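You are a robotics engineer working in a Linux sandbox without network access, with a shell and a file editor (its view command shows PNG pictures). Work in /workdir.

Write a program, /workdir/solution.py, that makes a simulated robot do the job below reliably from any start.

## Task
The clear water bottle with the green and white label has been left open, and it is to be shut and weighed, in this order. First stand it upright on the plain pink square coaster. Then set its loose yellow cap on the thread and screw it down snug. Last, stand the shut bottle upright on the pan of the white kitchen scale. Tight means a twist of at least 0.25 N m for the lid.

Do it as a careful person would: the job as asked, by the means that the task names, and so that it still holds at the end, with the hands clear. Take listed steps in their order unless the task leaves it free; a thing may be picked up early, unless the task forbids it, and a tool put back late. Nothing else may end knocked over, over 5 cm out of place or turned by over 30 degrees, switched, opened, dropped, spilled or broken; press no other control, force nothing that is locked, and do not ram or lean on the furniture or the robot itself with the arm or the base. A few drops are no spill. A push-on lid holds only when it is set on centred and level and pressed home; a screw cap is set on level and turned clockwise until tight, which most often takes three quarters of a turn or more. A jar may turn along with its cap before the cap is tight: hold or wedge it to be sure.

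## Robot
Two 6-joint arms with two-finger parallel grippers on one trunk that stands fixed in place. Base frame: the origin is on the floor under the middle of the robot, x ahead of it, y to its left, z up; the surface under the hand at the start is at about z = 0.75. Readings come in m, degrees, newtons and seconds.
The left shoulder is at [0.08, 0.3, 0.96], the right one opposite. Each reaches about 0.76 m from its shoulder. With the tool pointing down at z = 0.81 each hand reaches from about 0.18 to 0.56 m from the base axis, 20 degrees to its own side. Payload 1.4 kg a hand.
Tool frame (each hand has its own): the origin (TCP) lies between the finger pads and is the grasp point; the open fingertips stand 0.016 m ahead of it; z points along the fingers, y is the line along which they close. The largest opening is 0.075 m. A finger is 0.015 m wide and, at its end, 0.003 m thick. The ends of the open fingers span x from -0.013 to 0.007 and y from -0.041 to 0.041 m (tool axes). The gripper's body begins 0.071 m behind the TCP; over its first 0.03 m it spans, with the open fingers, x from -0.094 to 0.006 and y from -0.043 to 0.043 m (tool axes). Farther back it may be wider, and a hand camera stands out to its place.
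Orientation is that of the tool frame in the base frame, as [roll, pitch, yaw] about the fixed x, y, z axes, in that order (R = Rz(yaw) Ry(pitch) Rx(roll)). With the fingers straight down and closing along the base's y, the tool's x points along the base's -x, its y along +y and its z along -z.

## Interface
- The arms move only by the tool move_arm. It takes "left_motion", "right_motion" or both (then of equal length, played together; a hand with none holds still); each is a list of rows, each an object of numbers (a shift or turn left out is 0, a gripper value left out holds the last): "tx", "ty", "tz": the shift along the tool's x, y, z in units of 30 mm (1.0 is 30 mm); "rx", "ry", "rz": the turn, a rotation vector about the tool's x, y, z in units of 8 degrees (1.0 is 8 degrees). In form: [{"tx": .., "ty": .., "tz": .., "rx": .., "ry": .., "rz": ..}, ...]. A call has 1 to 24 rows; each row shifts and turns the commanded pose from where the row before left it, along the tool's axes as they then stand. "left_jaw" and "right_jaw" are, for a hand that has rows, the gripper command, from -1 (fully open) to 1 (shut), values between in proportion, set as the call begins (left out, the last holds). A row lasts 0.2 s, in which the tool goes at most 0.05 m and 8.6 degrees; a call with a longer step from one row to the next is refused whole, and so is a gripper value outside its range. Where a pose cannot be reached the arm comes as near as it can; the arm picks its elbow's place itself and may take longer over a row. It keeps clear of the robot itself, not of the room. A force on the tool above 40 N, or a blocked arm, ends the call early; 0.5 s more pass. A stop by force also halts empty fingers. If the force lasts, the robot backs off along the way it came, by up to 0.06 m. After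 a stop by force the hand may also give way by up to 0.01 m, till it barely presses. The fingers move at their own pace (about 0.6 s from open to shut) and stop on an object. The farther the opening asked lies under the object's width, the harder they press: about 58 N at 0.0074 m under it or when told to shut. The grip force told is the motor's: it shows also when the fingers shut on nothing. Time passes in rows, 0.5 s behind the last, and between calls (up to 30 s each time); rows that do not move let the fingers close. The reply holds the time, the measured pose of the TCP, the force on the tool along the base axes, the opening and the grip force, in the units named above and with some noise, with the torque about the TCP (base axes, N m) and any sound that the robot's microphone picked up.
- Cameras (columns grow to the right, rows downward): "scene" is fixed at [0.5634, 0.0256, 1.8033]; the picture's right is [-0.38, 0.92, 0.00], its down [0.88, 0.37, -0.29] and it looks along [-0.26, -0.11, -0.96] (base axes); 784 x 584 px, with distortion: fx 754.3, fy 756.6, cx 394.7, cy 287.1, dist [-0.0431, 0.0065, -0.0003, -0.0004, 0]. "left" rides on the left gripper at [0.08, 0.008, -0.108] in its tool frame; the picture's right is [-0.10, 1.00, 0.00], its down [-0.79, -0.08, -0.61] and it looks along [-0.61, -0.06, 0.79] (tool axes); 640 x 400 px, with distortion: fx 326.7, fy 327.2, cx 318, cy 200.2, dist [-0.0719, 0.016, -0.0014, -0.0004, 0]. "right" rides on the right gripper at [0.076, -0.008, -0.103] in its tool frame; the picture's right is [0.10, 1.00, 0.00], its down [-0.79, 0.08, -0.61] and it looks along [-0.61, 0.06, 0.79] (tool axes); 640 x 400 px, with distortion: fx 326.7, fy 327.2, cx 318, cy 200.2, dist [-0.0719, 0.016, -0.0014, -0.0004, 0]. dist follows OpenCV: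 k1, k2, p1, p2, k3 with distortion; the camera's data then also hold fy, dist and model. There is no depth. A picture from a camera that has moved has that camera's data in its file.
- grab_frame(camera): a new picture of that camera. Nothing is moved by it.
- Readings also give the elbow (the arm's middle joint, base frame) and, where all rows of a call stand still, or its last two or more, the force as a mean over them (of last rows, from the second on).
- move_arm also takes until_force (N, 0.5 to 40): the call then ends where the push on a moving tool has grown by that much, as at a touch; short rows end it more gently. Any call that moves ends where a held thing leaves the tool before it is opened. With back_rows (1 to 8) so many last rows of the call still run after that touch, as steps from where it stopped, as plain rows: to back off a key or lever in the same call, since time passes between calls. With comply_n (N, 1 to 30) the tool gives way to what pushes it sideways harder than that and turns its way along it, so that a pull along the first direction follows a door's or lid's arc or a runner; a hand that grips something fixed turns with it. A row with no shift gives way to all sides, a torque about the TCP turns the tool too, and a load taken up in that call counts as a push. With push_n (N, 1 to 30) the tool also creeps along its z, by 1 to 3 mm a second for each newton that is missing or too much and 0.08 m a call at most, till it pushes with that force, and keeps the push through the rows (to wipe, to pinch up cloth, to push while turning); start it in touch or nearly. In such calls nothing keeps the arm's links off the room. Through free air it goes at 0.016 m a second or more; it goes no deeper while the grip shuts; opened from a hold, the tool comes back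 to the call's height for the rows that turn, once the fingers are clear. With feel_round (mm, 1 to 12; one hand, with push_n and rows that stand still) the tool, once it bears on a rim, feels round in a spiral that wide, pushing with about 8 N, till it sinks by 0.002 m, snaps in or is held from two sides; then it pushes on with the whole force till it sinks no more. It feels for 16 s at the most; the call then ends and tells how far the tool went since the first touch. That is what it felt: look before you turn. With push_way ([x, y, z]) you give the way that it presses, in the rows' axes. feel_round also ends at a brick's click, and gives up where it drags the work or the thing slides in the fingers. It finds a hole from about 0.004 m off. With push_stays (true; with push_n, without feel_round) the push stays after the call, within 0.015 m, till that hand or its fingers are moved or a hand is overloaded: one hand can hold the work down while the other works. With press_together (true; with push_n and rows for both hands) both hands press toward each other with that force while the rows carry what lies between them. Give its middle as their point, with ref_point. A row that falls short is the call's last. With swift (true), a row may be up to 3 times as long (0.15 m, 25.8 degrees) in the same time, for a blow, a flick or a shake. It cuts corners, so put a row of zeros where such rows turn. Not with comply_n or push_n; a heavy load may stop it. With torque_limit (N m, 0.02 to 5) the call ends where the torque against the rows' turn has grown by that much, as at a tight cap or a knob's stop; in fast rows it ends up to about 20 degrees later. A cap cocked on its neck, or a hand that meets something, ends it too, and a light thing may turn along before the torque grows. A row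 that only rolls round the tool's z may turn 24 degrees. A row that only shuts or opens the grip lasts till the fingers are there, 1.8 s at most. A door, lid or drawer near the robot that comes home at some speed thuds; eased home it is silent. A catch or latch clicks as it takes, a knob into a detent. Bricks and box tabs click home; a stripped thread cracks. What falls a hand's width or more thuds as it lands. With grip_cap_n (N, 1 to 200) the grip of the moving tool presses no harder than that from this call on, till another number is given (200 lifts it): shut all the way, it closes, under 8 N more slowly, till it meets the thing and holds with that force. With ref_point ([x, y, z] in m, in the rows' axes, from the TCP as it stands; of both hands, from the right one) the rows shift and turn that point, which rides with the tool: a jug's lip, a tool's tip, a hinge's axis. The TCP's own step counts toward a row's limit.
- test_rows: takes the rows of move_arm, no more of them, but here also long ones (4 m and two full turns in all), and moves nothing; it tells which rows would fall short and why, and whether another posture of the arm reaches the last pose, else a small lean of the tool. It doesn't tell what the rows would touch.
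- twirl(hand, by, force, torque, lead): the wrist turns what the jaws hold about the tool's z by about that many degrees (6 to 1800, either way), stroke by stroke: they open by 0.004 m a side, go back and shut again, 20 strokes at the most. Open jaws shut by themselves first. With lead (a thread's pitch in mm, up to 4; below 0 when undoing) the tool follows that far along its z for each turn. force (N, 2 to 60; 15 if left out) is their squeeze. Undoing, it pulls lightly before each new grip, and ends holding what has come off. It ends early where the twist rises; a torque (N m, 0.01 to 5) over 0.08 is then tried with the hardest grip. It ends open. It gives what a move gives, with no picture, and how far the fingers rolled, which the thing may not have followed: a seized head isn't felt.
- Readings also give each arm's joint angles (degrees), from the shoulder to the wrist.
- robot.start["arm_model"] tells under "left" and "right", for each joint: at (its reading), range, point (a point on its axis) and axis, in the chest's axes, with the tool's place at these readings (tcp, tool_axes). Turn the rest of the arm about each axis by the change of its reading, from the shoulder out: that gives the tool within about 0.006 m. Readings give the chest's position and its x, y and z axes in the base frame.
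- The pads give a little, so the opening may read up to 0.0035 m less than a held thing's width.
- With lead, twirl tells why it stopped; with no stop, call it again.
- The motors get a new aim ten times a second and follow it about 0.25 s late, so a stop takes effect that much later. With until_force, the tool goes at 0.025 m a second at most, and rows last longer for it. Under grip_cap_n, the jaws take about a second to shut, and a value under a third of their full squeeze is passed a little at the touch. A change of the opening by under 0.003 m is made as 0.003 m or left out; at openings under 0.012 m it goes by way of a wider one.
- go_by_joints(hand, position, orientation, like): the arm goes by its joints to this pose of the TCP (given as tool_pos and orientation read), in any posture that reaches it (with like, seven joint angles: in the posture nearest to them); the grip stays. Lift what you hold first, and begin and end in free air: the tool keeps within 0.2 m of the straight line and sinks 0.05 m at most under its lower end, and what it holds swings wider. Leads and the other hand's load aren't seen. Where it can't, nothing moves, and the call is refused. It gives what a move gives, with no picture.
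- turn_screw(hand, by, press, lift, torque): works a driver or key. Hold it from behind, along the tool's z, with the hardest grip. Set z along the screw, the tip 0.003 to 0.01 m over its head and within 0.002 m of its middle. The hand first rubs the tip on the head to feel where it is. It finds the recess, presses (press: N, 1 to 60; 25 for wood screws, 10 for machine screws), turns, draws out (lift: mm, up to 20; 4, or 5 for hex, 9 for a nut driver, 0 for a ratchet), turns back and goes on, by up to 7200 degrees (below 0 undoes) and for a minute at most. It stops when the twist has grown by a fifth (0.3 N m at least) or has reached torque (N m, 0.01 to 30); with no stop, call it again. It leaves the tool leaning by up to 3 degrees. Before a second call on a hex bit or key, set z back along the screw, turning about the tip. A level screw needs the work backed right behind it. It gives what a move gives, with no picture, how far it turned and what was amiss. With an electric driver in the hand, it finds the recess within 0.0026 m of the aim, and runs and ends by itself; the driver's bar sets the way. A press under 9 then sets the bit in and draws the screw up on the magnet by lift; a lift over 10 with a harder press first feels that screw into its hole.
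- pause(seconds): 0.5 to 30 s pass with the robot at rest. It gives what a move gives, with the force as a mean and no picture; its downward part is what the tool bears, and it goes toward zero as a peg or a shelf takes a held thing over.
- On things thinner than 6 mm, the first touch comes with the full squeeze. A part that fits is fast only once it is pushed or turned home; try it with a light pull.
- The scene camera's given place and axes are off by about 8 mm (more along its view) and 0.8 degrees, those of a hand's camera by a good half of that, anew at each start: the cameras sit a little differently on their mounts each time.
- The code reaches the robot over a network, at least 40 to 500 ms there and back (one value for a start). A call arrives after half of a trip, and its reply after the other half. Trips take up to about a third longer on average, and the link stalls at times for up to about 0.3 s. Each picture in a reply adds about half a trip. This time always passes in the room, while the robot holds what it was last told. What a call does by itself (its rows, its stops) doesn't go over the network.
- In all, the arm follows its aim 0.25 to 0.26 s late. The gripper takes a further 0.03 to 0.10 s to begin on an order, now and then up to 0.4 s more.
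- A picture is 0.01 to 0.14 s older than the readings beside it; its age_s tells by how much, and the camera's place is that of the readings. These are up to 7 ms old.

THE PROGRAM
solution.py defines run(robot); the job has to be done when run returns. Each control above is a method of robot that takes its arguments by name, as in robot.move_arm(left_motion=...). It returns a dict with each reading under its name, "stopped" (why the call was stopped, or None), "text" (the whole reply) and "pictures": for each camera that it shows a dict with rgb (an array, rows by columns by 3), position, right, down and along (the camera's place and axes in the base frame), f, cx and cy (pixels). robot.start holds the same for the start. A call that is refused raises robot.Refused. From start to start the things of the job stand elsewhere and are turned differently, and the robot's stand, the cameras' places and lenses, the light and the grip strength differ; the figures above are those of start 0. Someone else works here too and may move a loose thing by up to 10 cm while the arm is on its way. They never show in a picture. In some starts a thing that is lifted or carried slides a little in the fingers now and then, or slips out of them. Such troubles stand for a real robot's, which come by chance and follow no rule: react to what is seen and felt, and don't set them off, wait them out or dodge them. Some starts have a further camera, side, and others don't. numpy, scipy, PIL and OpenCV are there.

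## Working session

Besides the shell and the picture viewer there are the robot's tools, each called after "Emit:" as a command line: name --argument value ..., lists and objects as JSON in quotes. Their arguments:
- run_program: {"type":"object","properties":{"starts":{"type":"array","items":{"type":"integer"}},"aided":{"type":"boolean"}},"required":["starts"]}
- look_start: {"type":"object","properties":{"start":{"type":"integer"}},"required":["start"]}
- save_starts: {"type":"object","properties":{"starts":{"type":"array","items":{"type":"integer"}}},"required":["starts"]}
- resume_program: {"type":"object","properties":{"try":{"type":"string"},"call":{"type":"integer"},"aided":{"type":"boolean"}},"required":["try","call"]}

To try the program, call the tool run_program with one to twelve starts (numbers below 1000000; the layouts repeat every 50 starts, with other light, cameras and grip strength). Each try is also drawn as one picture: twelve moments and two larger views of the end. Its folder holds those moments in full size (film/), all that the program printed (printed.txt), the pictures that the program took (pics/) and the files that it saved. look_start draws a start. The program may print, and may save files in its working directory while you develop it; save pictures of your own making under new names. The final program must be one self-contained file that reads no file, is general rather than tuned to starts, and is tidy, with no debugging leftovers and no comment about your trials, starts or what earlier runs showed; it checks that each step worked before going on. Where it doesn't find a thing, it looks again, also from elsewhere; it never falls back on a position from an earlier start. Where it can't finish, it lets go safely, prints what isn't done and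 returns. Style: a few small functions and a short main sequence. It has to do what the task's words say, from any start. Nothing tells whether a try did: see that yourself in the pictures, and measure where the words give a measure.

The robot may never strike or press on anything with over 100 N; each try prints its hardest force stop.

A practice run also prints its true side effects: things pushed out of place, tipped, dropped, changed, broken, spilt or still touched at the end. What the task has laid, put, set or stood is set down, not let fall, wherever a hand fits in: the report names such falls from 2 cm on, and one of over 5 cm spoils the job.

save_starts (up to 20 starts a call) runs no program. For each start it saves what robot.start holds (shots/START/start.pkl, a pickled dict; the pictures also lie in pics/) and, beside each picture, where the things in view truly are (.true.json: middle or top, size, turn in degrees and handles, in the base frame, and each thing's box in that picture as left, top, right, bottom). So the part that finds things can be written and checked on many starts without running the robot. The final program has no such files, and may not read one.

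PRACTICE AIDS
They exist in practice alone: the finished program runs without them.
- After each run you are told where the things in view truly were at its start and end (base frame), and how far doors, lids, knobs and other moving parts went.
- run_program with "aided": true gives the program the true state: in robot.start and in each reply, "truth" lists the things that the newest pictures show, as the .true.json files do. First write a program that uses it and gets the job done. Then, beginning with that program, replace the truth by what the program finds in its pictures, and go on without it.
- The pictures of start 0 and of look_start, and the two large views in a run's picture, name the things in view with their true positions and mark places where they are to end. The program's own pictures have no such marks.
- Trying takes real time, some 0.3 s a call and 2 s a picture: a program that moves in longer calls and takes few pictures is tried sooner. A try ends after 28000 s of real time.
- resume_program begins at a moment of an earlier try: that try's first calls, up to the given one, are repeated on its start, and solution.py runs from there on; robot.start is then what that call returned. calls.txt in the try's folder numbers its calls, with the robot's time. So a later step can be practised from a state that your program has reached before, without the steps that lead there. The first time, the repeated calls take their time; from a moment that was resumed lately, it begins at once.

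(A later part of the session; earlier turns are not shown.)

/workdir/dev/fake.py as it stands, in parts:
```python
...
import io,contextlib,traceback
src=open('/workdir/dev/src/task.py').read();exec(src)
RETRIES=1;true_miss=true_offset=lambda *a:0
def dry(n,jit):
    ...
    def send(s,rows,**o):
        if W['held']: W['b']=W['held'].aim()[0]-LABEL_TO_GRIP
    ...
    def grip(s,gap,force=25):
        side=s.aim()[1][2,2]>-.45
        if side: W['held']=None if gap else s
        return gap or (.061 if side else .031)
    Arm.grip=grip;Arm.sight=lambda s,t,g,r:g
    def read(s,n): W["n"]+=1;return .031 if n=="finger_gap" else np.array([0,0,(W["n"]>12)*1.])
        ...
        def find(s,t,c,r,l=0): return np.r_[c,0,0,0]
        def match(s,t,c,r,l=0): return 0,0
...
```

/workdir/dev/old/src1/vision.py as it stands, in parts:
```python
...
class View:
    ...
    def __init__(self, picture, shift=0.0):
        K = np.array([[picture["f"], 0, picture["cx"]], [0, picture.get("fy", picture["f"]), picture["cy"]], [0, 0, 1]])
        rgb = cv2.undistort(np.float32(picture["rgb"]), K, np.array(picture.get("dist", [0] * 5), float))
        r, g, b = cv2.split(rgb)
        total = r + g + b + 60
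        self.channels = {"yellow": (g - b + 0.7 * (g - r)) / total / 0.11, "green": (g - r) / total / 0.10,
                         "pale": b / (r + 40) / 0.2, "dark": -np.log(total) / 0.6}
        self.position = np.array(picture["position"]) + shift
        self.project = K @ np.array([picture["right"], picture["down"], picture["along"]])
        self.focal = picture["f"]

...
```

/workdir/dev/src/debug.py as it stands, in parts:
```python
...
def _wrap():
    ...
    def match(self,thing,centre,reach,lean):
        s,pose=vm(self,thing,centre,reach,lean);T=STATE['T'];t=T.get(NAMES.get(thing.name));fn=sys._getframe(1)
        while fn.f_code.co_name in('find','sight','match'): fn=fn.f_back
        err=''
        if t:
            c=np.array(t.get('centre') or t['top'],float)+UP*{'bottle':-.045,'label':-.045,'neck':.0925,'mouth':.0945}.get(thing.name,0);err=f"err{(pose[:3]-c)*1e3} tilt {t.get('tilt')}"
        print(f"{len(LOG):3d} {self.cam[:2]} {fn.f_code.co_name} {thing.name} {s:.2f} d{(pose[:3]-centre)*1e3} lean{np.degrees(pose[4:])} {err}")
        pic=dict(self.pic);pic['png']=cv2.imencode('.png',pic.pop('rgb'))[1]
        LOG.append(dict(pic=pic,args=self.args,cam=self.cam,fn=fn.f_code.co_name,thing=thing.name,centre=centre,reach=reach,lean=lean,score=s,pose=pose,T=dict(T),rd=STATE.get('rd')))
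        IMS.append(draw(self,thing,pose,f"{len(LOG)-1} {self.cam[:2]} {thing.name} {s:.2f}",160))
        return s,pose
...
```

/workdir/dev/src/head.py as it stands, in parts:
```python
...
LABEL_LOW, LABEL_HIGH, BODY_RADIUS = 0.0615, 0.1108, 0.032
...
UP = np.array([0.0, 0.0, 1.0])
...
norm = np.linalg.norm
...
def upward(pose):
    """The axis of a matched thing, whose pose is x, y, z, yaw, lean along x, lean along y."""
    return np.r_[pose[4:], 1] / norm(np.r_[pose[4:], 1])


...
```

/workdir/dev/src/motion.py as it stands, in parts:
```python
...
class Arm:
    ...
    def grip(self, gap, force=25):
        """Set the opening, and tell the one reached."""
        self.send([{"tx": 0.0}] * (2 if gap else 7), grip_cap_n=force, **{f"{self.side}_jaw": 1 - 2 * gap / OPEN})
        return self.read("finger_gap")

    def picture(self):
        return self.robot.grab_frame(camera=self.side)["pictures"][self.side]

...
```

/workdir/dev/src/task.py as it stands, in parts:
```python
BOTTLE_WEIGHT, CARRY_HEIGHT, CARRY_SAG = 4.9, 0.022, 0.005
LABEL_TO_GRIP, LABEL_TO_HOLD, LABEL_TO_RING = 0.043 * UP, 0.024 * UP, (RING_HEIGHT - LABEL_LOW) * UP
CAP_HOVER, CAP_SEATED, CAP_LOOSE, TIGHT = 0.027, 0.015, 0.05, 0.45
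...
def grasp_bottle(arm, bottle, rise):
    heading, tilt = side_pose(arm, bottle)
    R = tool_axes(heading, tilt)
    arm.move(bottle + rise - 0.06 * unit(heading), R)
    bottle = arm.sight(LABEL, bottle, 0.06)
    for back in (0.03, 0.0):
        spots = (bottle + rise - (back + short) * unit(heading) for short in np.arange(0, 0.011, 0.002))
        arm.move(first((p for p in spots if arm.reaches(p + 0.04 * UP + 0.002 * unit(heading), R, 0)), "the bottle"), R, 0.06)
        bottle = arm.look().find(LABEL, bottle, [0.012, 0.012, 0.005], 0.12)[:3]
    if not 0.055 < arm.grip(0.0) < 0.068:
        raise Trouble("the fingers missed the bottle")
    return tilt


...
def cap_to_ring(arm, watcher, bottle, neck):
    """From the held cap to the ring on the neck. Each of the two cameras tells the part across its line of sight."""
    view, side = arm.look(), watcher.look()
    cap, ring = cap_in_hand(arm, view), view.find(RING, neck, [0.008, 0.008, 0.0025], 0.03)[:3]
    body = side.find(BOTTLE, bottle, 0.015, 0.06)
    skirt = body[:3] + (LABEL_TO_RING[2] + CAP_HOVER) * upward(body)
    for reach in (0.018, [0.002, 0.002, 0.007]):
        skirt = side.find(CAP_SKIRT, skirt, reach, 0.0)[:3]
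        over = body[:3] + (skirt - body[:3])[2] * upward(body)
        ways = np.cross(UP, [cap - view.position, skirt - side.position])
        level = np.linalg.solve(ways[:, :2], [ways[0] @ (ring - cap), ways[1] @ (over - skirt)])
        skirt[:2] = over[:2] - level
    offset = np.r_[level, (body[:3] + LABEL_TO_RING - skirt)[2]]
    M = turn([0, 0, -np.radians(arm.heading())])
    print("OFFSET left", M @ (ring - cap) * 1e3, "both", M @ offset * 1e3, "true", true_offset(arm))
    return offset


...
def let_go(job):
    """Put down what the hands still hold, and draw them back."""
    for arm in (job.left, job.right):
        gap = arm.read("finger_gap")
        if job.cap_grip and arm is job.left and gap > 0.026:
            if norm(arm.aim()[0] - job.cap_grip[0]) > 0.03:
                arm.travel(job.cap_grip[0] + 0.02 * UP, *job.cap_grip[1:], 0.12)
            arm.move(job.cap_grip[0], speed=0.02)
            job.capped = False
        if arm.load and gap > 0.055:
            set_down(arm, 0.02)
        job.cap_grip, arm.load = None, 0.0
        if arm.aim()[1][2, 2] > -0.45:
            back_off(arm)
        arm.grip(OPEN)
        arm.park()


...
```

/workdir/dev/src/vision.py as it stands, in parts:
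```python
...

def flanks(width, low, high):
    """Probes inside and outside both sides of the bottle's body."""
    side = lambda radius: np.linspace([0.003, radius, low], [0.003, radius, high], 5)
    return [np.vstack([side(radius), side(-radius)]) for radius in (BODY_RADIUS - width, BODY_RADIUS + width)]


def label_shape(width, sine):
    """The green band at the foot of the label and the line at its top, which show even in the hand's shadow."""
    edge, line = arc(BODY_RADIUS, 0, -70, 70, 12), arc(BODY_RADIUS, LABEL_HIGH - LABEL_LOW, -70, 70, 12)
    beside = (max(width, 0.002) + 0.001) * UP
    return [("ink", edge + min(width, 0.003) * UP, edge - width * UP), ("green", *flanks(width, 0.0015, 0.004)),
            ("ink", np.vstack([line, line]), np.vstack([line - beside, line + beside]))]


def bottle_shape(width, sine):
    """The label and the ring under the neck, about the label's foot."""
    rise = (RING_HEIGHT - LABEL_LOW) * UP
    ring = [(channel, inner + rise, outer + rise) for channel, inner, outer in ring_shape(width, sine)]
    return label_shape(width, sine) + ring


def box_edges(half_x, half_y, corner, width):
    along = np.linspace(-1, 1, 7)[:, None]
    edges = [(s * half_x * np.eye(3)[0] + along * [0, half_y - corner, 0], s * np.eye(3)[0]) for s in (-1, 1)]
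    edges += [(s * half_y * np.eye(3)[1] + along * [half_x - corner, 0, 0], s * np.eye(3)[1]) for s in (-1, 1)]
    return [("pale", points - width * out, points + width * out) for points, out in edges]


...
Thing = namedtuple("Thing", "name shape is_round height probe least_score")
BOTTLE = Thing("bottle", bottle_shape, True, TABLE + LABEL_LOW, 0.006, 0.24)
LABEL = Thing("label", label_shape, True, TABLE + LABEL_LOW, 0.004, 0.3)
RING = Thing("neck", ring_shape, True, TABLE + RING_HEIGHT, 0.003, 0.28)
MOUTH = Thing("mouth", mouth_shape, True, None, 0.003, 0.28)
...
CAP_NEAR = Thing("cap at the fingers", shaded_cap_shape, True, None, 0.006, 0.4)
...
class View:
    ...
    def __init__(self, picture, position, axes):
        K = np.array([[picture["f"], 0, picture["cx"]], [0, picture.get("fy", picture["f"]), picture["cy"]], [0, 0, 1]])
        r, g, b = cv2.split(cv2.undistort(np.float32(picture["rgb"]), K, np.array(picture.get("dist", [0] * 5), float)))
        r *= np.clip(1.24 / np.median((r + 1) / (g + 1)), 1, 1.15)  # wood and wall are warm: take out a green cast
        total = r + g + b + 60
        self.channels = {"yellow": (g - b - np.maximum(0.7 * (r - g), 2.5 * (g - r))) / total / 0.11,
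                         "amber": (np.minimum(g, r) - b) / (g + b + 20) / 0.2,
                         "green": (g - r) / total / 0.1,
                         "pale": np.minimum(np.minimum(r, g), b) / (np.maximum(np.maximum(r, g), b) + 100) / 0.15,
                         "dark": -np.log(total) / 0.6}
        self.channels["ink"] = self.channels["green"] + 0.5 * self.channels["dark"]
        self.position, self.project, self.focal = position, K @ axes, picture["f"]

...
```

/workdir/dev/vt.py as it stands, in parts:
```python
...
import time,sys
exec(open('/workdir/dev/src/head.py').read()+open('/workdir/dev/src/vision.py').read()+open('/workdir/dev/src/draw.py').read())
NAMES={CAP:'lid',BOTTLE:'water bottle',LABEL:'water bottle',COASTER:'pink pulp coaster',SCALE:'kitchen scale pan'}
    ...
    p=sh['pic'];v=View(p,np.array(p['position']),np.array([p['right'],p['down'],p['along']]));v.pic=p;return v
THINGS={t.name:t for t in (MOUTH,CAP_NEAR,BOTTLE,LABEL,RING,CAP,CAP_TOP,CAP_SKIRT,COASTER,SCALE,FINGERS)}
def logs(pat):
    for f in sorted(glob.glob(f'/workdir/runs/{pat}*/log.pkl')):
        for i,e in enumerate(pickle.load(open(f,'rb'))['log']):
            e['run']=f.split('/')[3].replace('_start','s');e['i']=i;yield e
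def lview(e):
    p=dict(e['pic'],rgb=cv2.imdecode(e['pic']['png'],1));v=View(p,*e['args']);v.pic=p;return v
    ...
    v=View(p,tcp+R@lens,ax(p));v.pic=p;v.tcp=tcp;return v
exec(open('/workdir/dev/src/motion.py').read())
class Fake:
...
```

View /tmp/m.png

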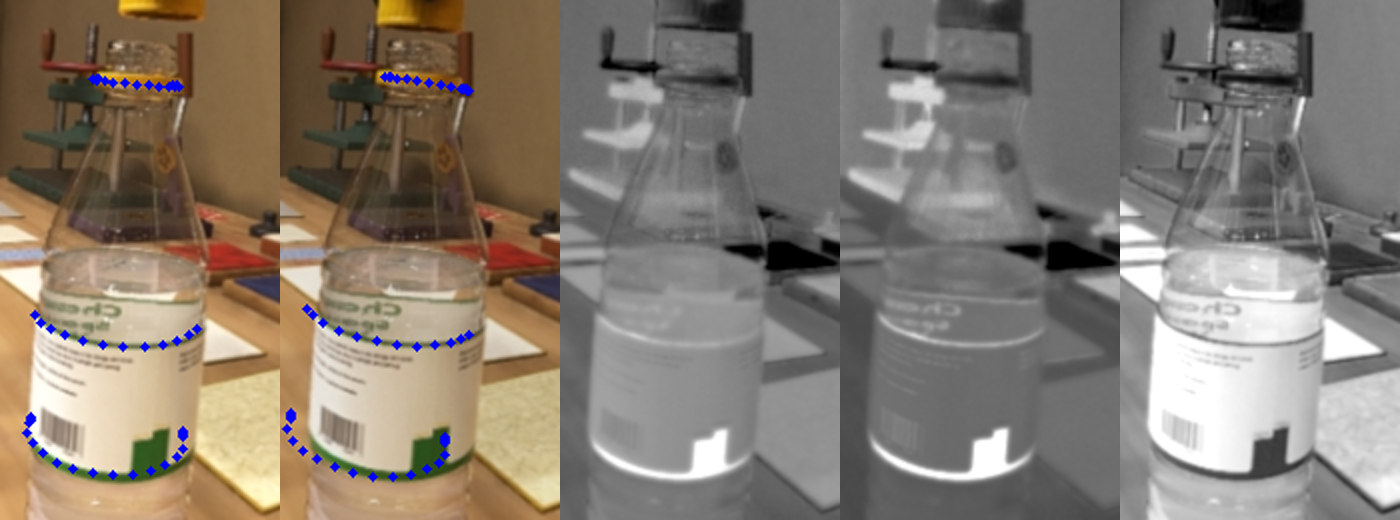

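```bash
cd /workdir/dev; cat > ev_ax.py <<'E'
"""watcher's axis fit against the truth (sideways error at the cap), reusing the logged skirt fits"""
import sys;sys.path.insert(0,'/workdir/dev')
from vt import *
from multiprocessing import Pool
cv2.setNumThreads(1)
np.set_printoptions(precision=1,suppress=True,linewidth=200)
def add_edge(v):
    p=v.pic;K=np.array([[p['f'],0,p['cx']],[0,p['fy'],p['cy']],[0,0,1]])
    im=np.log(cv2.undistort(np.float32(p['rgb']),K,np.array(p['dist'],float))+20)
    v.channels['edge']=np.sqrt(norm(cv2.Sobel(im,-1,1,0,ksize=3),axis=2))/.4
def sides(width,low=.004,high=.045):
    side=lambda r:np.linspace([.003,r,low],[.003,r,high],8)
    R=BODY_RADIUS
    return [('edge',np.vstack([side(s*R)]*2),np.vstack([side(s*(R-1.5*width)),side(s*(R+1.5*width))])) for s in(-1,1)]
def both(width):
    g=sides(width);return [('edge',np.vstack([x[1] for x in g]),np.vstack([x[2] for x in g]))]
def mk(fn): return BOTTLE._replace(shape=fn)
def ink(w,s): g=bottle_shape(w,s);g[1]=('ink',)+g[1][1:];return g
V=[BOTTLE,mk(ink),mk(lambda w,s:(lambda g:g[:1]+both(w)+g[2:])(bottle_shape(w,s))),mk(lambda w,s:ink(w,s)+both(w))]
def f(g):
    c,r,b,k=g;side=lview(b);add_edge(side);T=b['T'];skirt=k['pose'][:3]
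    tr=np.array(T['water bottle']['centre'])+.0925*UP-T['lid']['centre'];n=np.cross(UP,skirt-side.position);n/=norm(n)
    out=[];sc=[]
    for t in V:
        s,p=side.match(t,b['centre'],.015,.1);over=p[:3]+(skirt-p[:3])[2]*upward(p)
        out.append(n@(over-skirt-tr)*1e3);sc.append(s)
    return b['run'],np.array(out),np.array(sc)
if __name__=='__main__':
    G=[];cnt={}
    for pre in sys.argv[1:]:
        L=list(logs(pre))
        for i,e in enumerate(L[:-2]):
            if e['fn']=='cap_to_ring' and e['thing']=='bottle' and L[i+1]['score']>.3 and cnt.setdefault(e['run'],0)<3+3*(e['run']=='030s12'): cnt[e['run']]+=1;G.append((L[i-2],L[i-1],e,L[i+2]))
    with Pool(2) as P: R=P.map(f,G)
    for run in cnt:
        r=[x for x in R if x[0]==run];E=np.array([x[1] for x in r])
        print(run,'sc',(np.mean([x[2] for x in r],0)*100).round(),'mean',E.mean(0),'sd',E.std(0))
    E=np.array([x[1] for x in R if x[0]!='030s12']);print('rms',np.sqrt((E**2).mean(0))*10,'mean',E.mean(0)*10)
E
time python3 ev_ax.py 030 029 027 | tr -s ' '
```

```text
030s11 sc [49. 47. 56. 47.] mean [-0.2 -0.1 -0.4 -0.2] sd [0.3 0.4 0.4 0.4]
030s12 sc [40. 41. 56. 44.] mean [-4.2 -3.6 0.2 -0.4] sd [2.3 2.4 0.9 0.7]
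030s14 sc [52. 52. 49. 51.] mean [-0. -0.1 -0. -0.1] sd [0.4 0.4 0.5 0.4]
030s15 sc [51. 49. 52. 49.] mean [ 0.3 -0. 0.3 -0. ] sd [0.2 0.4 0.2 0.4]
030s16 sc [48. 48. 47. 47.] mean [-0. -0. 0.2 0.1] sd [0.4 0.4 0.4 0.3]
030s7 sc [46. 46. 47. 46.] mean [-1.1 -1. -0.9 -1. ] sd [0.2 0.2 0.3 0.3]
030s8 sc [54. 54. 55. 55.] mean [-0.9 -1.1 -0.6 -0.7] sd [0.3 0.3 0.2 0.2]
029s0 sc [56. 57. 55. 56.] mean [-0. -0. -0.2 -0.1] sd [0.4 0.3 0.3 0.3]
029s1 sc [58. 58. 57. 58.] mean [-0.2 -0.1 -0.2 -0.1] sd [0.2 0.3 0.3 0.3]
029s18 sc [51. 46. 56. 48.] mean [ 0.2 -0.2 -0. -0. ] sd [0.1 0. 0.1 0. ]
029s3 sc [53. 54. 51. 52.] mean [-0.4 -0.5 -0.3 -0.5] sd [0.4 0.3 0.4 0.4]
029s4 sc [55. 54. 55. 54.] mean [-0.3 -0.3 -0.1 -0.2] sd [0.4 0.3 0.4 0.4]
029s5 sc [51. 51. 53. 49.] mean [ 0.1 -0.3 0.5 -0.3] sd [0.2 0.2 0.2 0.2]
027s2 sc [55. 56. 54. 55.] mean [0.3 0.3 0.3 0.3] sd [0.2 0.3 0.3 0.3]
027s25 sc [55. 57. 52. 52.] mean [-0.2 -0. -0.1 -0. ] sd [0.3 0.2 0.2 0.2]
027s37 sc [58. 59. 56. 56.] mean [ 0.2 0.4 -0.2 0.1] sd [0.1 0.1 0.1 0.2]
027s9 sc [52. 52. 53. 52.] mean [-0.7 -0.6 -0.4 -0.5] sd [0.1 0.1 0.1 0.1]
rms [5.2 5.4 4.8 4.7] mean [-1.8 -2.3 -1.3 -2.1]
real	1m24.692s
user	2m45.548s
sys	0m1.068s
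```

```bash
cd /workdir/dev; cat > ev_b2.py <<'E'
import sys;sys.path.insert(0,'/workdir/dev')
from ev_ax import *
B2=V[2];L2=LABEL._replace(shape=lambda w,s:(lambda g:g[:1]+both(w)+g[2:])(label_shape(w,s)))
def f(e):
    v=lview(e);add_edge(v);t=B2 if e['thing']=='bottle' else L2;t0=THINGS[e['thing']]
    s,p=v.match(t,e['centre'],e['reach'],e['lean']);fp=[0,0]
    if e['fn'] in('face_bottle','survey') and e['i']%2:
        n=np.cross(UP,e['centre']-v.position);n/=norm(n);c=e['pose'][:3]+.2*n*(1 if e['i']%4==1 else -1)
        fp=[v.match(x,c,np.array([.12,.12,.04]),.14)[0] for x in(t0,t)]
    d=p[:3]-e['pose'][:3];r=(p[:3]-v.position)*[1,1,0];r/=norm(r)
    return e['run'],e['i'],e['fn'],e['score'],s,np.array([d@r,d@np.cross(UP,r),d[2]])*1e3,fp
if __name__=='__main__':
    G=[e for p in sys.argv[1:] for e in logs(p) if e['thing'] in('bottle','label') and e['fn']!='cap_to_ring' and (e['fn']!='label_in_hand' or e['i']%3==0)]
    with Pool(2) as P: R=P.map(f,G,10)
    pickle.dump(R,open('/tmp/b2.pkl','wb'))
    for fn in sorted({r[2] for r in R}):
        r=[x for x in R if x[2]==fn];S=np.array([x[3:5] for x in r]);D=np.array([x[5] for x in r])
        print(fn,len(r),'old',np.percentile(S[:,0]*100,[0,5,50]),'new',np.percentile(S[:,1]*100,[0,5,50]),'diff med',np.median(D,0),'p95',np.percentile(abs(D),95,axis=0))
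    F=np.array([x[6] for x in R if x[6][0]]);print('false',np.percentile(F*100,[50,90,100],axis=0).T)
    for x in R:
        if abs(x[5][1])>3 or norm(x[5])>12: print(x[0],x[1],x[2],'%.2f %.2f'%x[3:5],x[5])
E
time python3 ev_b2.py 030 029 | tr -s ' '
```

```text
face_bottle 97 old [17.7 33.6 44.5] new [17.8 30.9 44.9] diff med [-0.9 -0.1 0.4] p95 [ 5.2 0.9 10.6]
grasp_bottle 129 old [30.3 39.9 58.7] new [29.7 37.9 52.2] diff med [-3.5 -0.2 -1.7] p95 [12.8 2. 7.4]
label_in_hand 30 old [42.1 48.5 60.9] new [40. 47.6 58.2] diff med [-2.1 -0.2 -1.2] p95 [10.3 1.5 6.4]
shut_bottle 17 old [36.8 38.7 46.4] new [36.4 38.2 46.6] diff med [-0.1 0.1 0.5] p95 [0.4 0.5 1.8]
survey 1 old [37.8 37.8 37.8] new [35.1 35.1 35.1] diff med [-2.6 0.5 3. ] p95 [2.6 0.5 3. ]
false [[15.2 22.1 26.1]
 [15.1 20. 23.6]]
030s11 5 face_bottle 0.42 0.39 [-7.6 -0.5 12.1]
030s11 57 grasp_bottle 0.52 0.50 [-12.9 -0.4 -8.2]
030s12 271 face_bottle 0.41 0.55 [-2. -8.7 -0.3]
030s15 25 face_bottle 0.31 0.31 [-11. -0.1 20.7]
030s15 48 grasp_bottle 0.54 0.55 [-12.3 -1.5 -7.4]
030s16 33 label_in_hand 0.50 0.48 [-12.8 -1.3 -8.1]
030s16 83 grasp_bottle 0.49 0.48 [-28.8 -1.3 -14.7]
030s16 84 grasp_bottle 0.38 0.30 [16.6 6.1 -6.1]
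030s16 102 label_in_hand 0.48 0.51 [-13.8 -1.6 -8.2]
030s7 65 grasp_bottle 0.40 0.39 [-13.3 -0.4 -8.4]
030s7 92 grasp_bottle 0.40 0.43 [-13.9 1.9 -7.5]
030s7 93 grasp_bottle 0.44 0.45 [-9.9 2.9 -6.3]
029s1 7 grasp_bottle 0.30 0.30 [ 28.9 4.7 -30.5]
029s18 75 grasp_bottle 0.49 0.45 [-10.1 -0.4 -6.6]
029s3 5 face_bottle 0.40 0.34 [-5.8 0.4 13.4]
029s3 57 grasp_bottle 0.37 0.32 [12.6 3.4 2. ]
029s3 72 face_bottle 0.35 0.34 [-4.6 -0.5 11.6]
029s4 70 grasp_bottle 0.48 0.47 [-15. -1. -9.8]
029s5 5 face_bottle 0.37 0.33 [-7.3 -0.4 13.9]
real	2m22.290s
user	4m40.075s
sys	0m1.770s
```

```bash
cd /workdir/dev; python3 - <<'E'
s=open('src/vision.py').read()
old=s[s.index('def flanks'):s.index('def label_shape')]
s=s.replace(old,'''def flanks(beyond, low, high):
    """Points along both sides of the bottle's body, or somewhat beyond them."""
    return np.vstack([np.linspace([0.003, y, low], [0.003, y, high], 7) for y in (BODY_RADIUS + beyond, -BODY_RADIUS - beyond)])


''')
s=s.replace('''("green", *flanks(width, 0.0015, 0.004)),
            ("ink", np.vstack''','''
            ("green", flanks(-width, 0.0015, 0.004), flanks(width, 0.0015, 0.004)),
            ("ink", np.vstack''').replace("edge - width * UP), \n","edge - width * UP),\n")
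s=s.replace('''def box_edges''','''def axis_shape(width, sine):
    """The bottle with the sides of its label as edges of any colour, which tell its lean best."""
    sides = [flanks(step * width, 0.004, 0.045) for step in (0, 0, -1.5, 1.5)]
    foot, _, *upper = bottle_shape(width, sine)
    return [foot, ("edge", np.vstack(sides[:2]), np.vstack(sides[2:])), *upper]


def box_edges''')
s=s.replace('''LABEL = Thing(''','''AXIS = Thing("bottle's axis", axis_shape, True, None, 0.006, 0.26)
LABEL = Thing(''')
s=s.replace('''        r, g, b = cv2.split(cv2.undistort(np.float32(picture["rgb"]), K, np.array(picture.get("dist", [0] * 5), float)))
''','''        rgb = cv2.undistort(np.float32(picture["rgb"]), K, np.array(picture.get("dist", [0] * 5), float))
        r, g, b = cv2.split(rgb)
''')
s=s.replace('''"dark": -np.log(total) / 0.6}''','''"dark": -np.log(total) / 0.6,
                         "edge": np.sqrt(norm(cv2.Sobel(np.log(rgb + 20), -1, 1, 0), axis=2)) / 0.4}''')
open('src/vision.py','w').write(s)
s=open('src/task.py').read()
s=s.replace("side.find(BOTTLE, bottle, 0.015, 0.06)","side.find(AXIS, bottle, 0.018, 0.1)")
s=s.replace("if not 0.055 < arm.grip(0.0) < 0.068:","if not BOTTLE_HELD < arm.grip(BOTTLE_SQUEEZE, BOTTLE_FORCE) < 0.068:")
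s=s.replace("if arm.load and gap > 0.055:","if arm.load and gap > BOTTLE_HELD:")
s=s.replace("LABEL_TO_GRIP, LABEL_TO_HOLD,","BOTTLE_SQUEEZE, BOTTLE_HELD, BOTTLE_FORCE = 0.053, 0.056, 200\nLABEL_TO_GRIP, LABEL_TO_HOLD,")
open('src/task.py','w').write(s)
s=open('src/motion.py').read()
s=s.replace('''        self.send([{"tx": 0.0}] * (2 if gap else 7), grip_cap_n''','''        rows = [{"tx": 0.0}] * (7 if gap < self.read("finger_gap") - 0.005 else 2)
        self.send(rows, grip_cap_n''')
open('src/motion.py','w').write(s)
s=open('src/debug.py').read()
s=s.replace("NAMES={","NAMES={\"bottle's axis\":'water bottle',").replace("{'bottle':-.045,","{\"bottle's axis\":-.045,'bottle':-.045,")
open('src/debug.py','w').write(s)
s=open('vt.py').read();s=s.replace("(MOUTH,CAP_NEAR","(AXIS,MOUTH,CAP_NEAR");open('vt.py','w').write(s)
s=open('fake.py').read();s=s.replace("""        if side: W['held']=None if gap else s
        return gap or (.061 if side else .031)""","""        if side: W['held']=None if gap>.06 else s
        return .061 if side and gap<.06 else gap or .031""");open('fake.py','w').write(s)
E
sed -n '/^def label_shape/,/^def bottle_shape/p' src/vision.py; bash mk.sh; python3 fake.py 0.015 | tail -3
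```

```text
def label_shape(width, sine):
    """The green band at the foot of the label and the line at its top, which show even in the hand's shadow."""
    edge, line = arc(BODY_RADIUS, 0, -70, 70, 12), arc(BODY_RADIUS, LABEL_HIGH - LABEL_LOW, -70, 70, 12)
    beside = (max(width, 0.002) + 0.001) * UP
    return [("ink", edge + min(width, 0.003) * UP, edge - width * UP),
            ("green", flanks(-width, 0.0015, 0.004), flanks(width, 0.0015, 0.004)),
            ("ink", np.vstack([line, line]), np.vstack([line - beside, line + beside]))]


def bottle_shape(width, sine):
jitter 0.015
```

Emit:
run_program --starts '[10,12,37,9,7,17]' --aided true

```text
start 10: the program ran to its end; ended at 309 s after 219 calls; force stops 0; side effects: none; picture: runs/032_start10/film.png
truly, at the start (base frame, m): water bottle middle [0.549, -0.079, 0.856], turned 147.0 degrees; pink pulp coaster middle [0.509, 0.098, 0.751], turned -146.0 degrees; kitchen scale pan top [0.551, -0.25, 0.768], turned -90.0 degrees; kitchen scale tare button middle [0.447, -0.305, 0.769], slid to -0.0 (shut 0.0, open 0.002); kitchen scale middle [0.533, -0.25, 0.759], turned -90.0 degrees; lid middle [0.533, 0.22, 0.756], turned -90.0 degrees; pink cards in an open sleeve middle [0.42, -0.5, 0.751], turned -90.0 degrees; rough cream art board middle [0.655, 0.31, 0.751], turned -88.0 degrees; sponge middle [0.65, 0.165, 0.766]; blank art board middle [0.66, 0.46, 0.751], turned -92.0 degrees; blue wave gift box lid middle [0.64, -0.54, 0.779], turned -88.0 degrees; blue wave gift box middle [0.64, -0.54, 0.77], turned -88.0 degrees; blank art board middle [0.66, 0.61, 0.751], turned -87.0 degrees
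truly, at the end (base frame, m): water bottle middle [0.548, -0.247, 0.874], turned 134.0 degrees; pink pulp coaster middle [0.509, 0.098, 0.751], turned -145.0 degrees; kitchen scale pan top [0.551, -0.25, 0.768], turned -90.0 degrees; pink cards in an open sleeve middle [0.42, -0.5, 0.751], turned -90.0 degrees; kitchen scale tare button middle [0.447, -0.305, 0.769], slid to -0.0 (shut 0.0, open 0.002); lid middle [0.548, -0.247, 0.978], turned -27.0 degrees
truly, parts that move: kitchen scale tare button slides from 0 (shut) to 2 (open) mm: -0 at the start, -0 to -0 on the way, -0 at the end; sealer arm turns from -28 (shut) to 0 (open) degrees: -28 at the start, -28 to -28 on the way, -28 at the end; sealer timer dial turns from -60 (shut) to 60 (open) degrees: -60 at the start, -60 to -60 on the way, -60 at the end
  0.3] gap 59.8 tz -0.02 [('wat', 0.876, 1, 134.0), ('lid', 0.979, 1, -27.0)]
     r t299 lag [-1.9 -0.5 -2.7] [-0.4  0.3  0.1] gap 74.8 tz 0.05 [('wat', 0.874, 0, 134.0), ('lid', 0.978, 0, -27.0)]
 99 sc follow scale 0.74 d[-0. -0.  0.] lean[0. 0.] err[-3.3  0.3  0. ] tilt None
100 sc bottle_from_above cap 0.69 d[-2.8  2.8 -0. ] lean[0. 0.] err[-3.1  0.1 -2. ] tilt 0
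MISS [ 2.8 -2.8] [ 3. -3.]
                                                                                                                                                                                                                                                                                                                                                                                                                                                                                                                                                                                                                                                                                                                                                                                                                                                                                                                                                                                                                                                                                                                                                                                                                                                                                                                                                                                                                                                                                                                                                                                                                                                                                                                                                                                                                                                                                                                                                                                                                                                                                                                                                                                    .

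start 12: the program ran to its end; ended at 396 s after 295 calls; force stops 0; side effects: none; picture: runs/032_start12/film.png
truly, at the start (base frame, m): water bottle middle [0.429, 0.047, 0.856], turned 163.0 degrees; pink pulp coaster middle [0.45, 0.236, 0.751], turned -91.0 degrees; kitchen scale pan top [0.448, -0.116, 0.768], turned -90.0 degrees; lid middle [0.43, 0.354, 0.756], turned -90.0 degrees; kitchen scale tare button middle [0.344, -0.171, 0.769], slid to -0.0 (shut 0.0, open 0.002); kitchen scale middle [0.43, -0.116, 0.759], turned -90.0 degrees; pink cards in an open sleeve middle [0.37, -0.5, 0.751], turned -90.0 degrees; rough cream art board middle [0.605, 0.31, 0.751], turned -88.0 degrees; middle bench drawer middle [0.478, 0.301, 0.63], slid to 0.0 (shut 0.0, open 0.36); right bench drawer middle [0.478, -0.314, 0.63], slid to 0.0 (shut 0.0, open 0.36); sponge middle [0.6, 0.165, 0.766]; blank art board middle [0.61, 0.46, 0.751], turned -92.0 degrees; blue wave gift box lid middle [0.59, -0.54, 0.779], turned -88.0 degrees; blue wave gift box middle [0.59, -0.54, 0.77], turned -88.0 degrees; blank art board middle [0.61, 0.61, 0.751], turned -87.0 degrees; dish of rice paste middle [0.78, 0.34, 0.761], turned -90.0 degrees
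truly, at the end (base frame, m): water bottle middle [0.443, -0.111, 0.874], turned 170.0 degrees; pink pulp coaster middle [0.45, 0.236, 0.751], turned -92.0 degrees; kitchen scale pan top [0.448, -0.116, 0.768], turned -90.0 degrees; pink cards in an open sleeve middle [0.37, -0.5, 0.751], turned -90.0 degrees; blue wave gift box lid middle [0.59, -0.54, 0.779], turned -88.0 degrees; lid middle [0.443, -0.111, 0.978], turned -15.0 degrees; blue wave gift box middle [0.59, -0.54, 0.77], turned -88.0 degrees; kitchen scale tare button middle [0.344, -0.171, 0.769], slid to -0.0 (shut 0.0, open 0.002)
truly, parts that move: kitchen scale tare button slides from 0 (shut) to 2 (open) mm: -0 at the start, -0 to -0 on the way, -0 at the end; middle bench drawer slides from 0 (shut) to 360 (open) mm: 0 at the start, 0 to 0 on the way, 0 at the end; right bench drawer slides from 0 (shut) to 360 (open) mm: 0 at the start, 0 to 0 on the way, 0 at the end
 ] gap 60.0 tz -0.06 [('wat', 0.875, 1, 170.0), ('lid', 0.978, 1, -16.0)]
     r t386 lag [-1.2 -0.1 -2.3] [-0.   0.2  0.1] gap 75.0 tz -0.03 [('wat', 0.874, 0, 170.0), ('lid', 0.978, 0, -15.0)]
196 sc follow scale 0.69 d[-1.4 -0.1  0. ] lean[0. 0.] err[-7.7 26.2  0. ] tilt None
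197 sc bottle_from_above cap 0.68 d[-4.8  2.  -0. ] lean[0. 0.] err[-6.1 23.2 -2. ] tilt 0
MISS [ 4.8 -2. ] [ 5. -5.]
                                                                                                                                                                                                                                                                                                                                                                                                                                                                                                                                                                                                                                                                                                                                                                                                                                                                                                                                                                                                                                                                                                                                                                                                                                                                                                                                                                                                                                                                                                                                                                                                                                                                                                                                                                                                                                                                                                                                                                                                                                                                                                                                                                                    .

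start 37: the program ran to its end; ended at 314 s after 231 calls; force stops 0; side effects: none; picture: runs/032_start37/film.png
truly, at the start (base frame, m): water bottle middle [0.457, 0.095, 0.856], turned -154.0 degrees; pink pulp coaster middle [0.332, 0.196, 0.751], turned 30.0 degrees; kitchen scale pan top [0.448, -0.075, 0.768], turned -90.0 degrees; lid middle [0.43, 0.395, 0.756], turned -90.0 degrees; pink cards in an open sleeve middle [0.37, -0.45, 0.751], turned -90.0 degrees; kitchen scale tare button middle [0.344, -0.13, 0.769], slid to -0.0 (shut 0.0, open 0.002); sponge middle [0.6, 0.215, 0.766]; rough cream art board middle [0.605, 0.36, 0.751], turned -88.0 degrees; kitchen scale middle [0.43, -0.075, 0.759], turned -90.0 degrees; blue wave gift box lid middle [0.59, -0.49, 0.779], turned -88.0 degrees; blue wave gift box middle [0.59, -0.49, 0.77], turned -88.0 degrees; blank art board middle [0.61, 0.51, 0.751], turned -92.0 degrees; rinsing bowl middle [0.78, 0.23, 0.784], turned -90.0 degrees; dish of rice paste middle [0.78, 0.39, 0.761], turned -90.0 degrees; blank art board middle [0.61, 0.66, 0.751], turned -87.0 degrees
truly, at the end (base frame, m): water bottle middle [0.444, -0.072, 0.874], turned -152.0 degrees; pink pulp coaster middle [0.332, 0.196, 0.751], turned 30.0 degrees; pink cards in an open sleeve middle [0.37, -0.45, 0.751], turned -90.0 degrees; blue wave gift box lid middle [0.59, -0.49, 0.779], turned -88.0 degrees; blue wave gift box middle [0.59, -0.49, 0.77], turned -88.0 degrees
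truly, parts that move: kitchen scale tare button slides from 0 (shut) to 2 (open) mm: -0 at the start, -0 to -0 on the way, -0 at the end; middle bench drawer slides from 0 (shut) to 360 (open) mm: 0 at the start, 0 to 0 on the way, 0 at the end
5 0.2] gap 58.8 tz -0.06 [('wat', 0.878, 1, -152.0), ('lid', 0.981, 1, -21.0)]
     r t303 lag [-2.1 -0.1 -1.4] [0.1 0.1 0.4] gap 74.9 tz -0.03 [('wat', 0.874, 0, -152.0), ('lid', 0.978, 0, -21.0)]
114 sc follow scale 0.71 d[ 0. -0.  0.] lean[0. 0.] err[ 0.1 12.2  0. ] tilt None
115 sc bottle_from_above cap 0.65 d[-3.6  1.  -0. ] lean[0. 0.] err[ 0.5 10.2 -2. ] tilt 0
MISS [ 3.6 -1. ] [ 4. -3.]
                                                                                                                                                                                                                                                                                                                                                                                                                                                                                                                                                                                                                                                                                                                                                                                                                                                                                                                                                                                                                                                                                                                                                                                                                                                                                                                                                                                                                                                                                                                                                                                                                                                                                                                                                                                                                           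                                                                                                                                                                                                                                                                                                                                                         .

start 9: the program ran to its end; ended at 294 s after 211 calls; force stops 0; side effects: none; picture: runs/032_start9/film.png
truly, at the start (base frame, m): water bottle middle [0.681, -0.01, 0.856], turned -15.0 degrees; pink pulp coaster middle [0.39, 0.173, 0.751], turned 71.0 degrees; kitchen scale pan top [0.498, -0.259, 0.768], turned -90.0 degrees; kitchen scale tare button middle [0.394, -0.314, 0.769], slid to -0.0 (shut 0.0, open 0.002); kitchen scale middle [0.48, -0.259, 0.759], turned -90.0 degrees; lid middle [0.48, 0.211, 0.756], turned -90.0 degrees; pink cards in an open sleeve middle [0.42, -0.45, 0.751], turned -90.0 degrees; sponge middle [0.65, 0.215, 0.766]; rough cream art board middle [0.655, 0.36, 0.751], turned -88.0 degrees; blue wave gift box lid middle [0.64, -0.49, 0.779], turned -88.0 degrees; blue wave gift box middle [0.64, -0.49, 0.77], turned -88.0 degrees; blank art board middle [0.66, 0.51, 0.751], turned -92.0 degrees
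truly, at the end (base frame, m): water bottle middle [0.495, -0.252, 0.874], turned -23.0 degrees; pink pulp coaster middle [0.39, 0.173, 0.751], turned 70.0 degrees; kitchen scale pan top [0.498, -0.259, 0.768], turned -90.0 degrees; pink cards in an open sleeve middle [0.42, -0.45, 0.751], turned -90.0 degrees; lid middle [0.495, -0.252, 0.978], turned 39.0 degrees; kitchen scale tare button middle [0.394, -0.314, 0.769], slid to -0.0 (shut 0.0, open 0.002); kitchen scale middle [0.48, -0.259, 0.759], turned -90.0 degrees
truly, parts that move: kitchen scale tare button slides from 0 (shut) to 2 (open) mm: -0 at the start, -0 to -0 on the way, -0 at the end; sealer arm turns from -28 (shut) to 0 (open) degrees: -28 at the start, -28 to -28 on the way, -28 at the end; middle bench drawer slides from 0 (shut) to 360 (open) mm: 0 at the start, 0 to 0 on the way, 0 at the end; sealer timer dial turns from -60 (shut) to 60 (open) degrees: -60 at the start, -60 to -60 on the way, -60 at the end
.1] gap 58.8 tz 0.03 [('wat', 0.875, 0, -23.0), ('lid', 0.978, 0, 39.0)]
     r t284 lag [-1.6 -0.2 -1.1] [-0.3  0.5  0.1] gap 74.7 tz 0.03 [('wat', 0.874, 0, -23.0), ('lid', 0.978, 0, 39.0)]
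122 sc follow scale 0.67 d[-0.3  0.4  0. ] lean[0. 0.] err[-11.1   8.1   0. ] tilt None
123 sc bottle_from_above cap 0.64 d[-1.8  5.1 -0. ] lean[0. 0.] err[-9.7  5.7 -2. ] tilt 0
MISS [ 1.8 -5.1] [ 3. -7.]
                                                                                                                                                                                                                                                                                                                                                                                                                                                                                                                                                                                                                                                                                                                                                                                                                                                                                                                                                                                                                                                                                                                                                                                                                                                                                                                                                                                                                                                                                                                                                                                                                                                                                                                                                                                                                                                                                                                                                                                                                                                                                                                                                                                    .

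start 7: the program ran to its end; ended at 301 s after 197 calls; force stops 0; side effects: none; picture: runs/032_start7/film.png
truly, at the start (base frame, m): water bottle middle [0.71, -0.134, 0.856], turned -20.0 degrees; pink pulp coaster middle [0.421, 0.075, 0.751], turned 168.0 degrees; kitchen scale pan top [0.498, -0.235, 0.768], turned -90.0 degrees; kitchen scale tare button middle [0.394, -0.29, 0.769], slid to -0.0 (shut 0.0, open 0.002); kitchen scale middle [0.48, -0.235, 0.759], turned -90.0 degrees; lid middle [0.48, 0.235, 0.756], turned -90.0 degrees; pink cards in an open sleeve middle [0.42, -0.55, 0.751], turned -90.0 degrees; rough cream art board middle [0.655, 0.26, 0.751], turned -88.0 degrees; blank art board middle [0.66, 0.41, 0.751], turned -92.0 degrees; sponge middle [0.65, 0.115, 0.766]; blue wave gift box lid middle [0.64, -0.59, 0.779], turned -88.0 degrees; blank art board middle [0.66, 0.56, 0.751], turned -87.0 degrees; blue wave gift box middle [0.64, -0.59, 0.77], turned -88.0 degrees
truly, at the end (base frame, m): water bottle middle [0.505, -0.234, 0.874], turned -29.0 degrees; pink pulp coaster middle [0.421, 0.075, 0.751], turned 168.0 degrees; kitchen scale pan top [0.498, -0.235, 0.768], turned -90.0 degrees; pink cards in an open sleeve middle [0.42, -0.55, 0.751], turned -90.0 degrees; lid middle [0.505, -0.234, 0.978], turned -33.0 degrees; kitchen scale tare button middle [0.394, -0.29, 0.769], slid to -0.0 (shut 0.0, open 0.002); kitchen scale middle [0.48, -0.235, 0.759], turned -90.0 degrees
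truly, parts that move: kitchen scale tare button slides from 0 (shut) to 2 (open) mm: -0 at the start, -0 to -0 on the way, -0 at the end; sealer arm turns from -28 (shut) to 0 (open) degrees: -28 at the start, -28 to -28 on the way, -28 at the end; middle bench drawer slides from 0 (shut) to 360 (open) mm: 0 at the start, 0 to 0 on the way, 0 at the end
 0. ] gap 59.0 tz -0.01 [('wat', 0.878, 1, -29.0), ('lid', 0.982, 1, -33.0)]
     r t290 lag [-1.2 -0.9  0. ] [-0.1  0.3  0.1] gap 74.9 tz -0.03 [('wat', 0.874, 0, -29.0), ('lid', 0.978, 0, -33.0)]
 92 sc follow scale 0.68 d[-0.  0.  0.] lean[0. 0.] err[12.7  4.   0. ] tilt None
 93 sc bottle_from_above cap 0.61 d[ 4.  -1.1 -0. ] lean[0. 0.] err[ 9.8  2.  -2. ] tilt 0
MISS [-4.   1.1] [-7. -1.]
                                                                                                                                                                                                                                                                                                                                                                                                                                                                                                                                                                                                                                                                                                                                                                                                                                                                                                                                                                                                                                                                                                                                                                                                                                                                                                                                                                                                                                                                                                                                                                                                                                                                                                            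                                                                                                                                                                                                                                                                                                                                                                                                                                                                        .

start 17: the program ran to its end; ended at 283 s after 200 calls; force stops 0; side effects: none; picture: runs/032_start17/film.png
truly, at the start (base frame, m): water bottle middle [0.664, 0.055, 0.856], turned -25.0 degrees; pink pulp coaster middle [0.496, 0.126, 0.751], turned -98.0 degrees; kitchen scale pan top [0.529, -0.2, 0.768], turned -90.0 degrees; kitchen scale tare button middle [0.425, -0.255, 0.769], slid to -0.0 (shut 0.0, open 0.002); lid middle [0.511, 0.27, 0.756], turned -90.0 degrees; kitchen scale middle [0.511, -0.2, 0.759], turned -90.0 degrees; pink cards in an open sleeve middle [0.42, -0.45, 0.751], turned -90.0 degrees; right bench drawer middle [0.528, -0.264, 0.63], slid to 0.0 (shut 0.0, open 0.36); middle bench drawer middle [0.528, 0.351, 0.63], slid to 0.0 (shut 0.0, open 0.36); sponge middle [0.65, 0.215, 0.766]; rough cream art board middle [0.655, 0.36, 0.751], turned -88.0 degrees; blue wave gift box lid middle [0.64, -0.49, 0.779], turned -88.0 degrees; blue wave gift box middle [0.64, -0.49, 0.77], turned -88.0 degrees; blank art board middle [0.66, 0.51, 0.751], turned -92.0 degrees
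truly, at the end (base frame, m): water bottle middle [0.512, -0.198, 0.874], turned -37.0 degrees; pink pulp coaster middle [0.496, 0.126, 0.751], turned -98.0 degrees; kitchen scale pan top [0.529, -0.2, 0.768], turned -90.0 degrees; pink cards in an open sleeve middle [0.42, -0.45, 0.751], turned -90.0 degrees; lid middle [0.512, -0.198, 0.978], turned -17.0 degrees; kitchen scale tare button middle [0.425, -0.255, 0.769], slid to -0.0 (shut 0.0, open 0.002)
truly, parts that move: kitchen scale tare button slides from 0 (shut) to 2 (open) mm: -0 at the start, -0 to -0 on the way, -0 at the end; right bench drawer slides from 0 (shut) to 360 (open) mm: 0 at the start, 0 to 0 on the way, 0 at the end; middle bench drawer slides from 0 (shut) to 360 (open) mm: 0 at the start, 0 to 0 on the way, 0 at the end; water mister trigger turns from 0 (shut) to 20 (open) degrees: -0 at the start, -0 to -0 on the way, -0 at the end; sealer arm turns from -28 (shut) to 0 (open) degrees: -28 at the start, -28 to -28 on the way, -28 at the end; sealer timer dial turns from -60 (shut) to 60 (open) degrees: -60 at the start, -60 to -60 on the way, -60 at the end
0.2] gap 59.6 tz 0.0 [('wat', 0.878, 0, -38.0), ('lid', 0.982, 0, -17.0)]
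     r t272 lag [-1.1  0.4 -0.2] [ 0.2 -0.1  0.5] gap 74.5 tz -0.02 [('wat', 0.874, 0, -37.0), ('lid', 0.978, 0, -17.0)]
102 sc follow scale 0.56 d[-1.1  0.8  0. ] lean[0. 0.] err[3.4 2.8 0. ] tilt None
103 sc bottle_from_above cap 0.69 d[-16.4  -0.5  -0. ] lean[0. 0.] err[ 5.  -0.5 -2. ] tilt 0
MISS [16.4  0.5] [17. -2.]
                                                                                                                                                                                                                                                                                                                                                                                                                                                                                                                                                                                                                                                                                                                                                                                                                                                                                                                                                                                                                                                                                                                                                                                                                                                                                                                                                                                                                                                                                                                                                                                                                                                                                                                                                                                                                                                                                                                                                                                                                                                                                                                                                            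                        .
```

```bash
cd /workdir; python3 dev/rep.py 032 | cut -c1-170
```

```text
== 032_start10
  @4 MISS [-41.1 177.2] [-40. 177.]
  @22 MISS [-0.1 -0.5] [1. -1.]
  @23 PLAN 41.8 -9.1 30 60.0
  @31 NOTE slip -3.9 30.7
  @66 MISS [43.9 -352.6] [45. -351.]
  @72 Trouble: the right arm was stopped: stopped in row 8 (right hand): the held thing left the tool; the commanded pose is now the measured one
  @76 MISS [47.4 -351.4] [48. -350.]
  @100 MISS [2.8 -2.8] [3. -3.]
  offsets 4 ['[1.4 -0.4 -26.1] T[2.  0.3 -26.5]) 1 0)', '[-0. -0. -13.6] T[0.  0.  -14.5]) 0 0)'] regrips 8
  tz 8 10 6 8 7 11 15 14 14 6 8 0 11 10 12 10 11 11 7 3 11 13 14 9 23 44 50
  max tilt 1 lid 5 time 307.5
  low bottle:mouth=3 face_b:bottl=38 follow:coast=32 bottle:cap=2 follow:scale=39
== 032_start12
  @4 MISS [20.5 191.2] [21. 189.]
  @23 MISS [3.9 0.4] [3. -3.]
  @24 PLAN 56.0 1.3 30 55.0
  @32 NOTE slip -2.9 30.4
  @128 Trouble: the cap does not go onto the neck
  @130 MISS [4.1 0.4] [3. -3.]
  @131 PLAN 56.0 1.3 30 55.0
  @139 NOTE slip -5.6 30.5
  @171 MISS [1.7 -353.2] [0. -357.]
  @197 MISS [4.8 -2.] [5. -5.]
  offsets 22 ['[0.9 -0.3 -25.5] T[1.  -0.  -26.5]) 0 0)', '[1.3 0. -13.5] T[0.  1.  -14.5]) 0 0)'] regrips 11
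  tz 8 14 12 12 13 11 10 8 9 12 10 13 9 16 12 12 13 11 3 10 8 12 29 45 45 60
  max tilt 3 lid 5 time 394.2
  low bottle:mouth=8 face_b:bottl=39 follow:coast=24 bottle:cap=6 follow:scale=19
== 032_start17
  @4 MISS [-164.5 74.1] [-168. 71.]
  @26 MISS [6.8 4.4] [6. 3.]
  @27 PLAN 44.0 -6.5 30 60.0
  @35 NOTE slip -1.7 30.7
  @80 MISS [31.6 -321.6] [37. -323.]
  @103 MISS [16.4 0.5] [17. -2.]
  offsets 6 ['[1.2 0.5 -26.4] T[1.  0.1 -26.5]) 3 0)', '[0.1 -0.4 -13.9] T[0.1 -1.  -14.5]) 0 0)'] regrips 8
  tz 11 9 11 9 17 9 12 12 9 13 9 5 17 14 10 11 9 6 11 9 11 14 11 12 21 41 58
  max tilt 1 lid 5 time 281.0
  low bottle:mouth=5 face_b:bottl=29 follow:coast=23 bottle:cap=5 follow:scale=18
== 032_start37
  @4 MISS [-126.5 100.7] [-125. 101.]
  @13 Trouble: the right arm was stopped: stopped in row 6 (right hand): the held thing left the tool; the commanded pose is now the measured one
  @16 MISS [-122. 90.2] [-121. 90.]
  @34 MISS [-0.3 -3.8] [1. -6.]
  @35 PLAN 61.9 11.6 30 60
  @45 NOTE slip -4.9 30.5
  @94 MISS [118.3 -273.6] [118. -278.]
  @115 MISS [3.6 -1.] [4. -3.]
  offsets 7 ['[0.1 -0.8 -28.] T[-0.2 -1.  -27.5]) 1 0)', '[-0.1 -1. -14.3] T[0.2 1.  -14.5]) 0 0)'] regrips 9
  tz 9 14 10 4 9 6 12 3 1 8 10 15 8 12 7 13 11 12 7 14 10 7 12 4 22 40 50
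  max tilt 16 lid 5 time 312.4
  low bottle:mouth=4 face_b:bottl=37 follow:coast=37 bottle:cap=2 follow:scale=39
== 032_start7
  @4 MISS [-289.6 206.4] [-289. 209.]
  @28 MISS [-1.4 4.] [-2. 2.]
  @29 PLAN 45.2 -7.2 30 60
  @37 NOTE slip -2.2 30.5
  @72 MISS [81.6 -309.5] [74. -311.]
  @93 MISS [-4. 1.1] [-7. -1.]
  offsets 4 ['[0.4 0.1 -26.1] T[0.  0.  -25.5]) 3 0)', '[0.3 0.2 -16.3] T[-0.1 1.  -15.5]) 2 0)'] regrips 8
  tz 10 16 13 11 11 11 9 15 17 12 10 9 14 6 13 15 11 12 12 14 12 16 10 8 23 43 47
  max tilt 1 lid 3 time 299.1
  low bottle:mouth=3 face_b:bottl=32 grasp_:label=37 label_:label=41 follow:coast=34 bottle:cap=3 follow:scale=27
== 032_start9
  @4 MISS [-293.1 179.6] [-291. 183.]
  @28 MISS [1.7 4.3] [4. 2.]
  @29 PLAN 56.5 3.4 30 60
  @37 NOTE slip -3.5 30.5
  @96 MISS [119.3 -423.2] [114. -431.]
  @123 MISS [1.8 -5.1] [3. -7.]
  offsets 9 ['[-0.5 0.8 -28.1] T[0.1 1.  -28.5]) 0 0)', '[-0. 0.3 -13.7] T[0.  0.  -14.5]) 0 0)'] regrips 7
  tz 12 15 10 10 7 14 8 15 9 9 13 8 13 13 13 12 12 12 10 11 12 14 11 18 27 46
  max tilt 2 lid 4 time 292.8
  low bottle:mouth=5 face_b:bottl=34 follow:coast=39 bottle:cap=9
```

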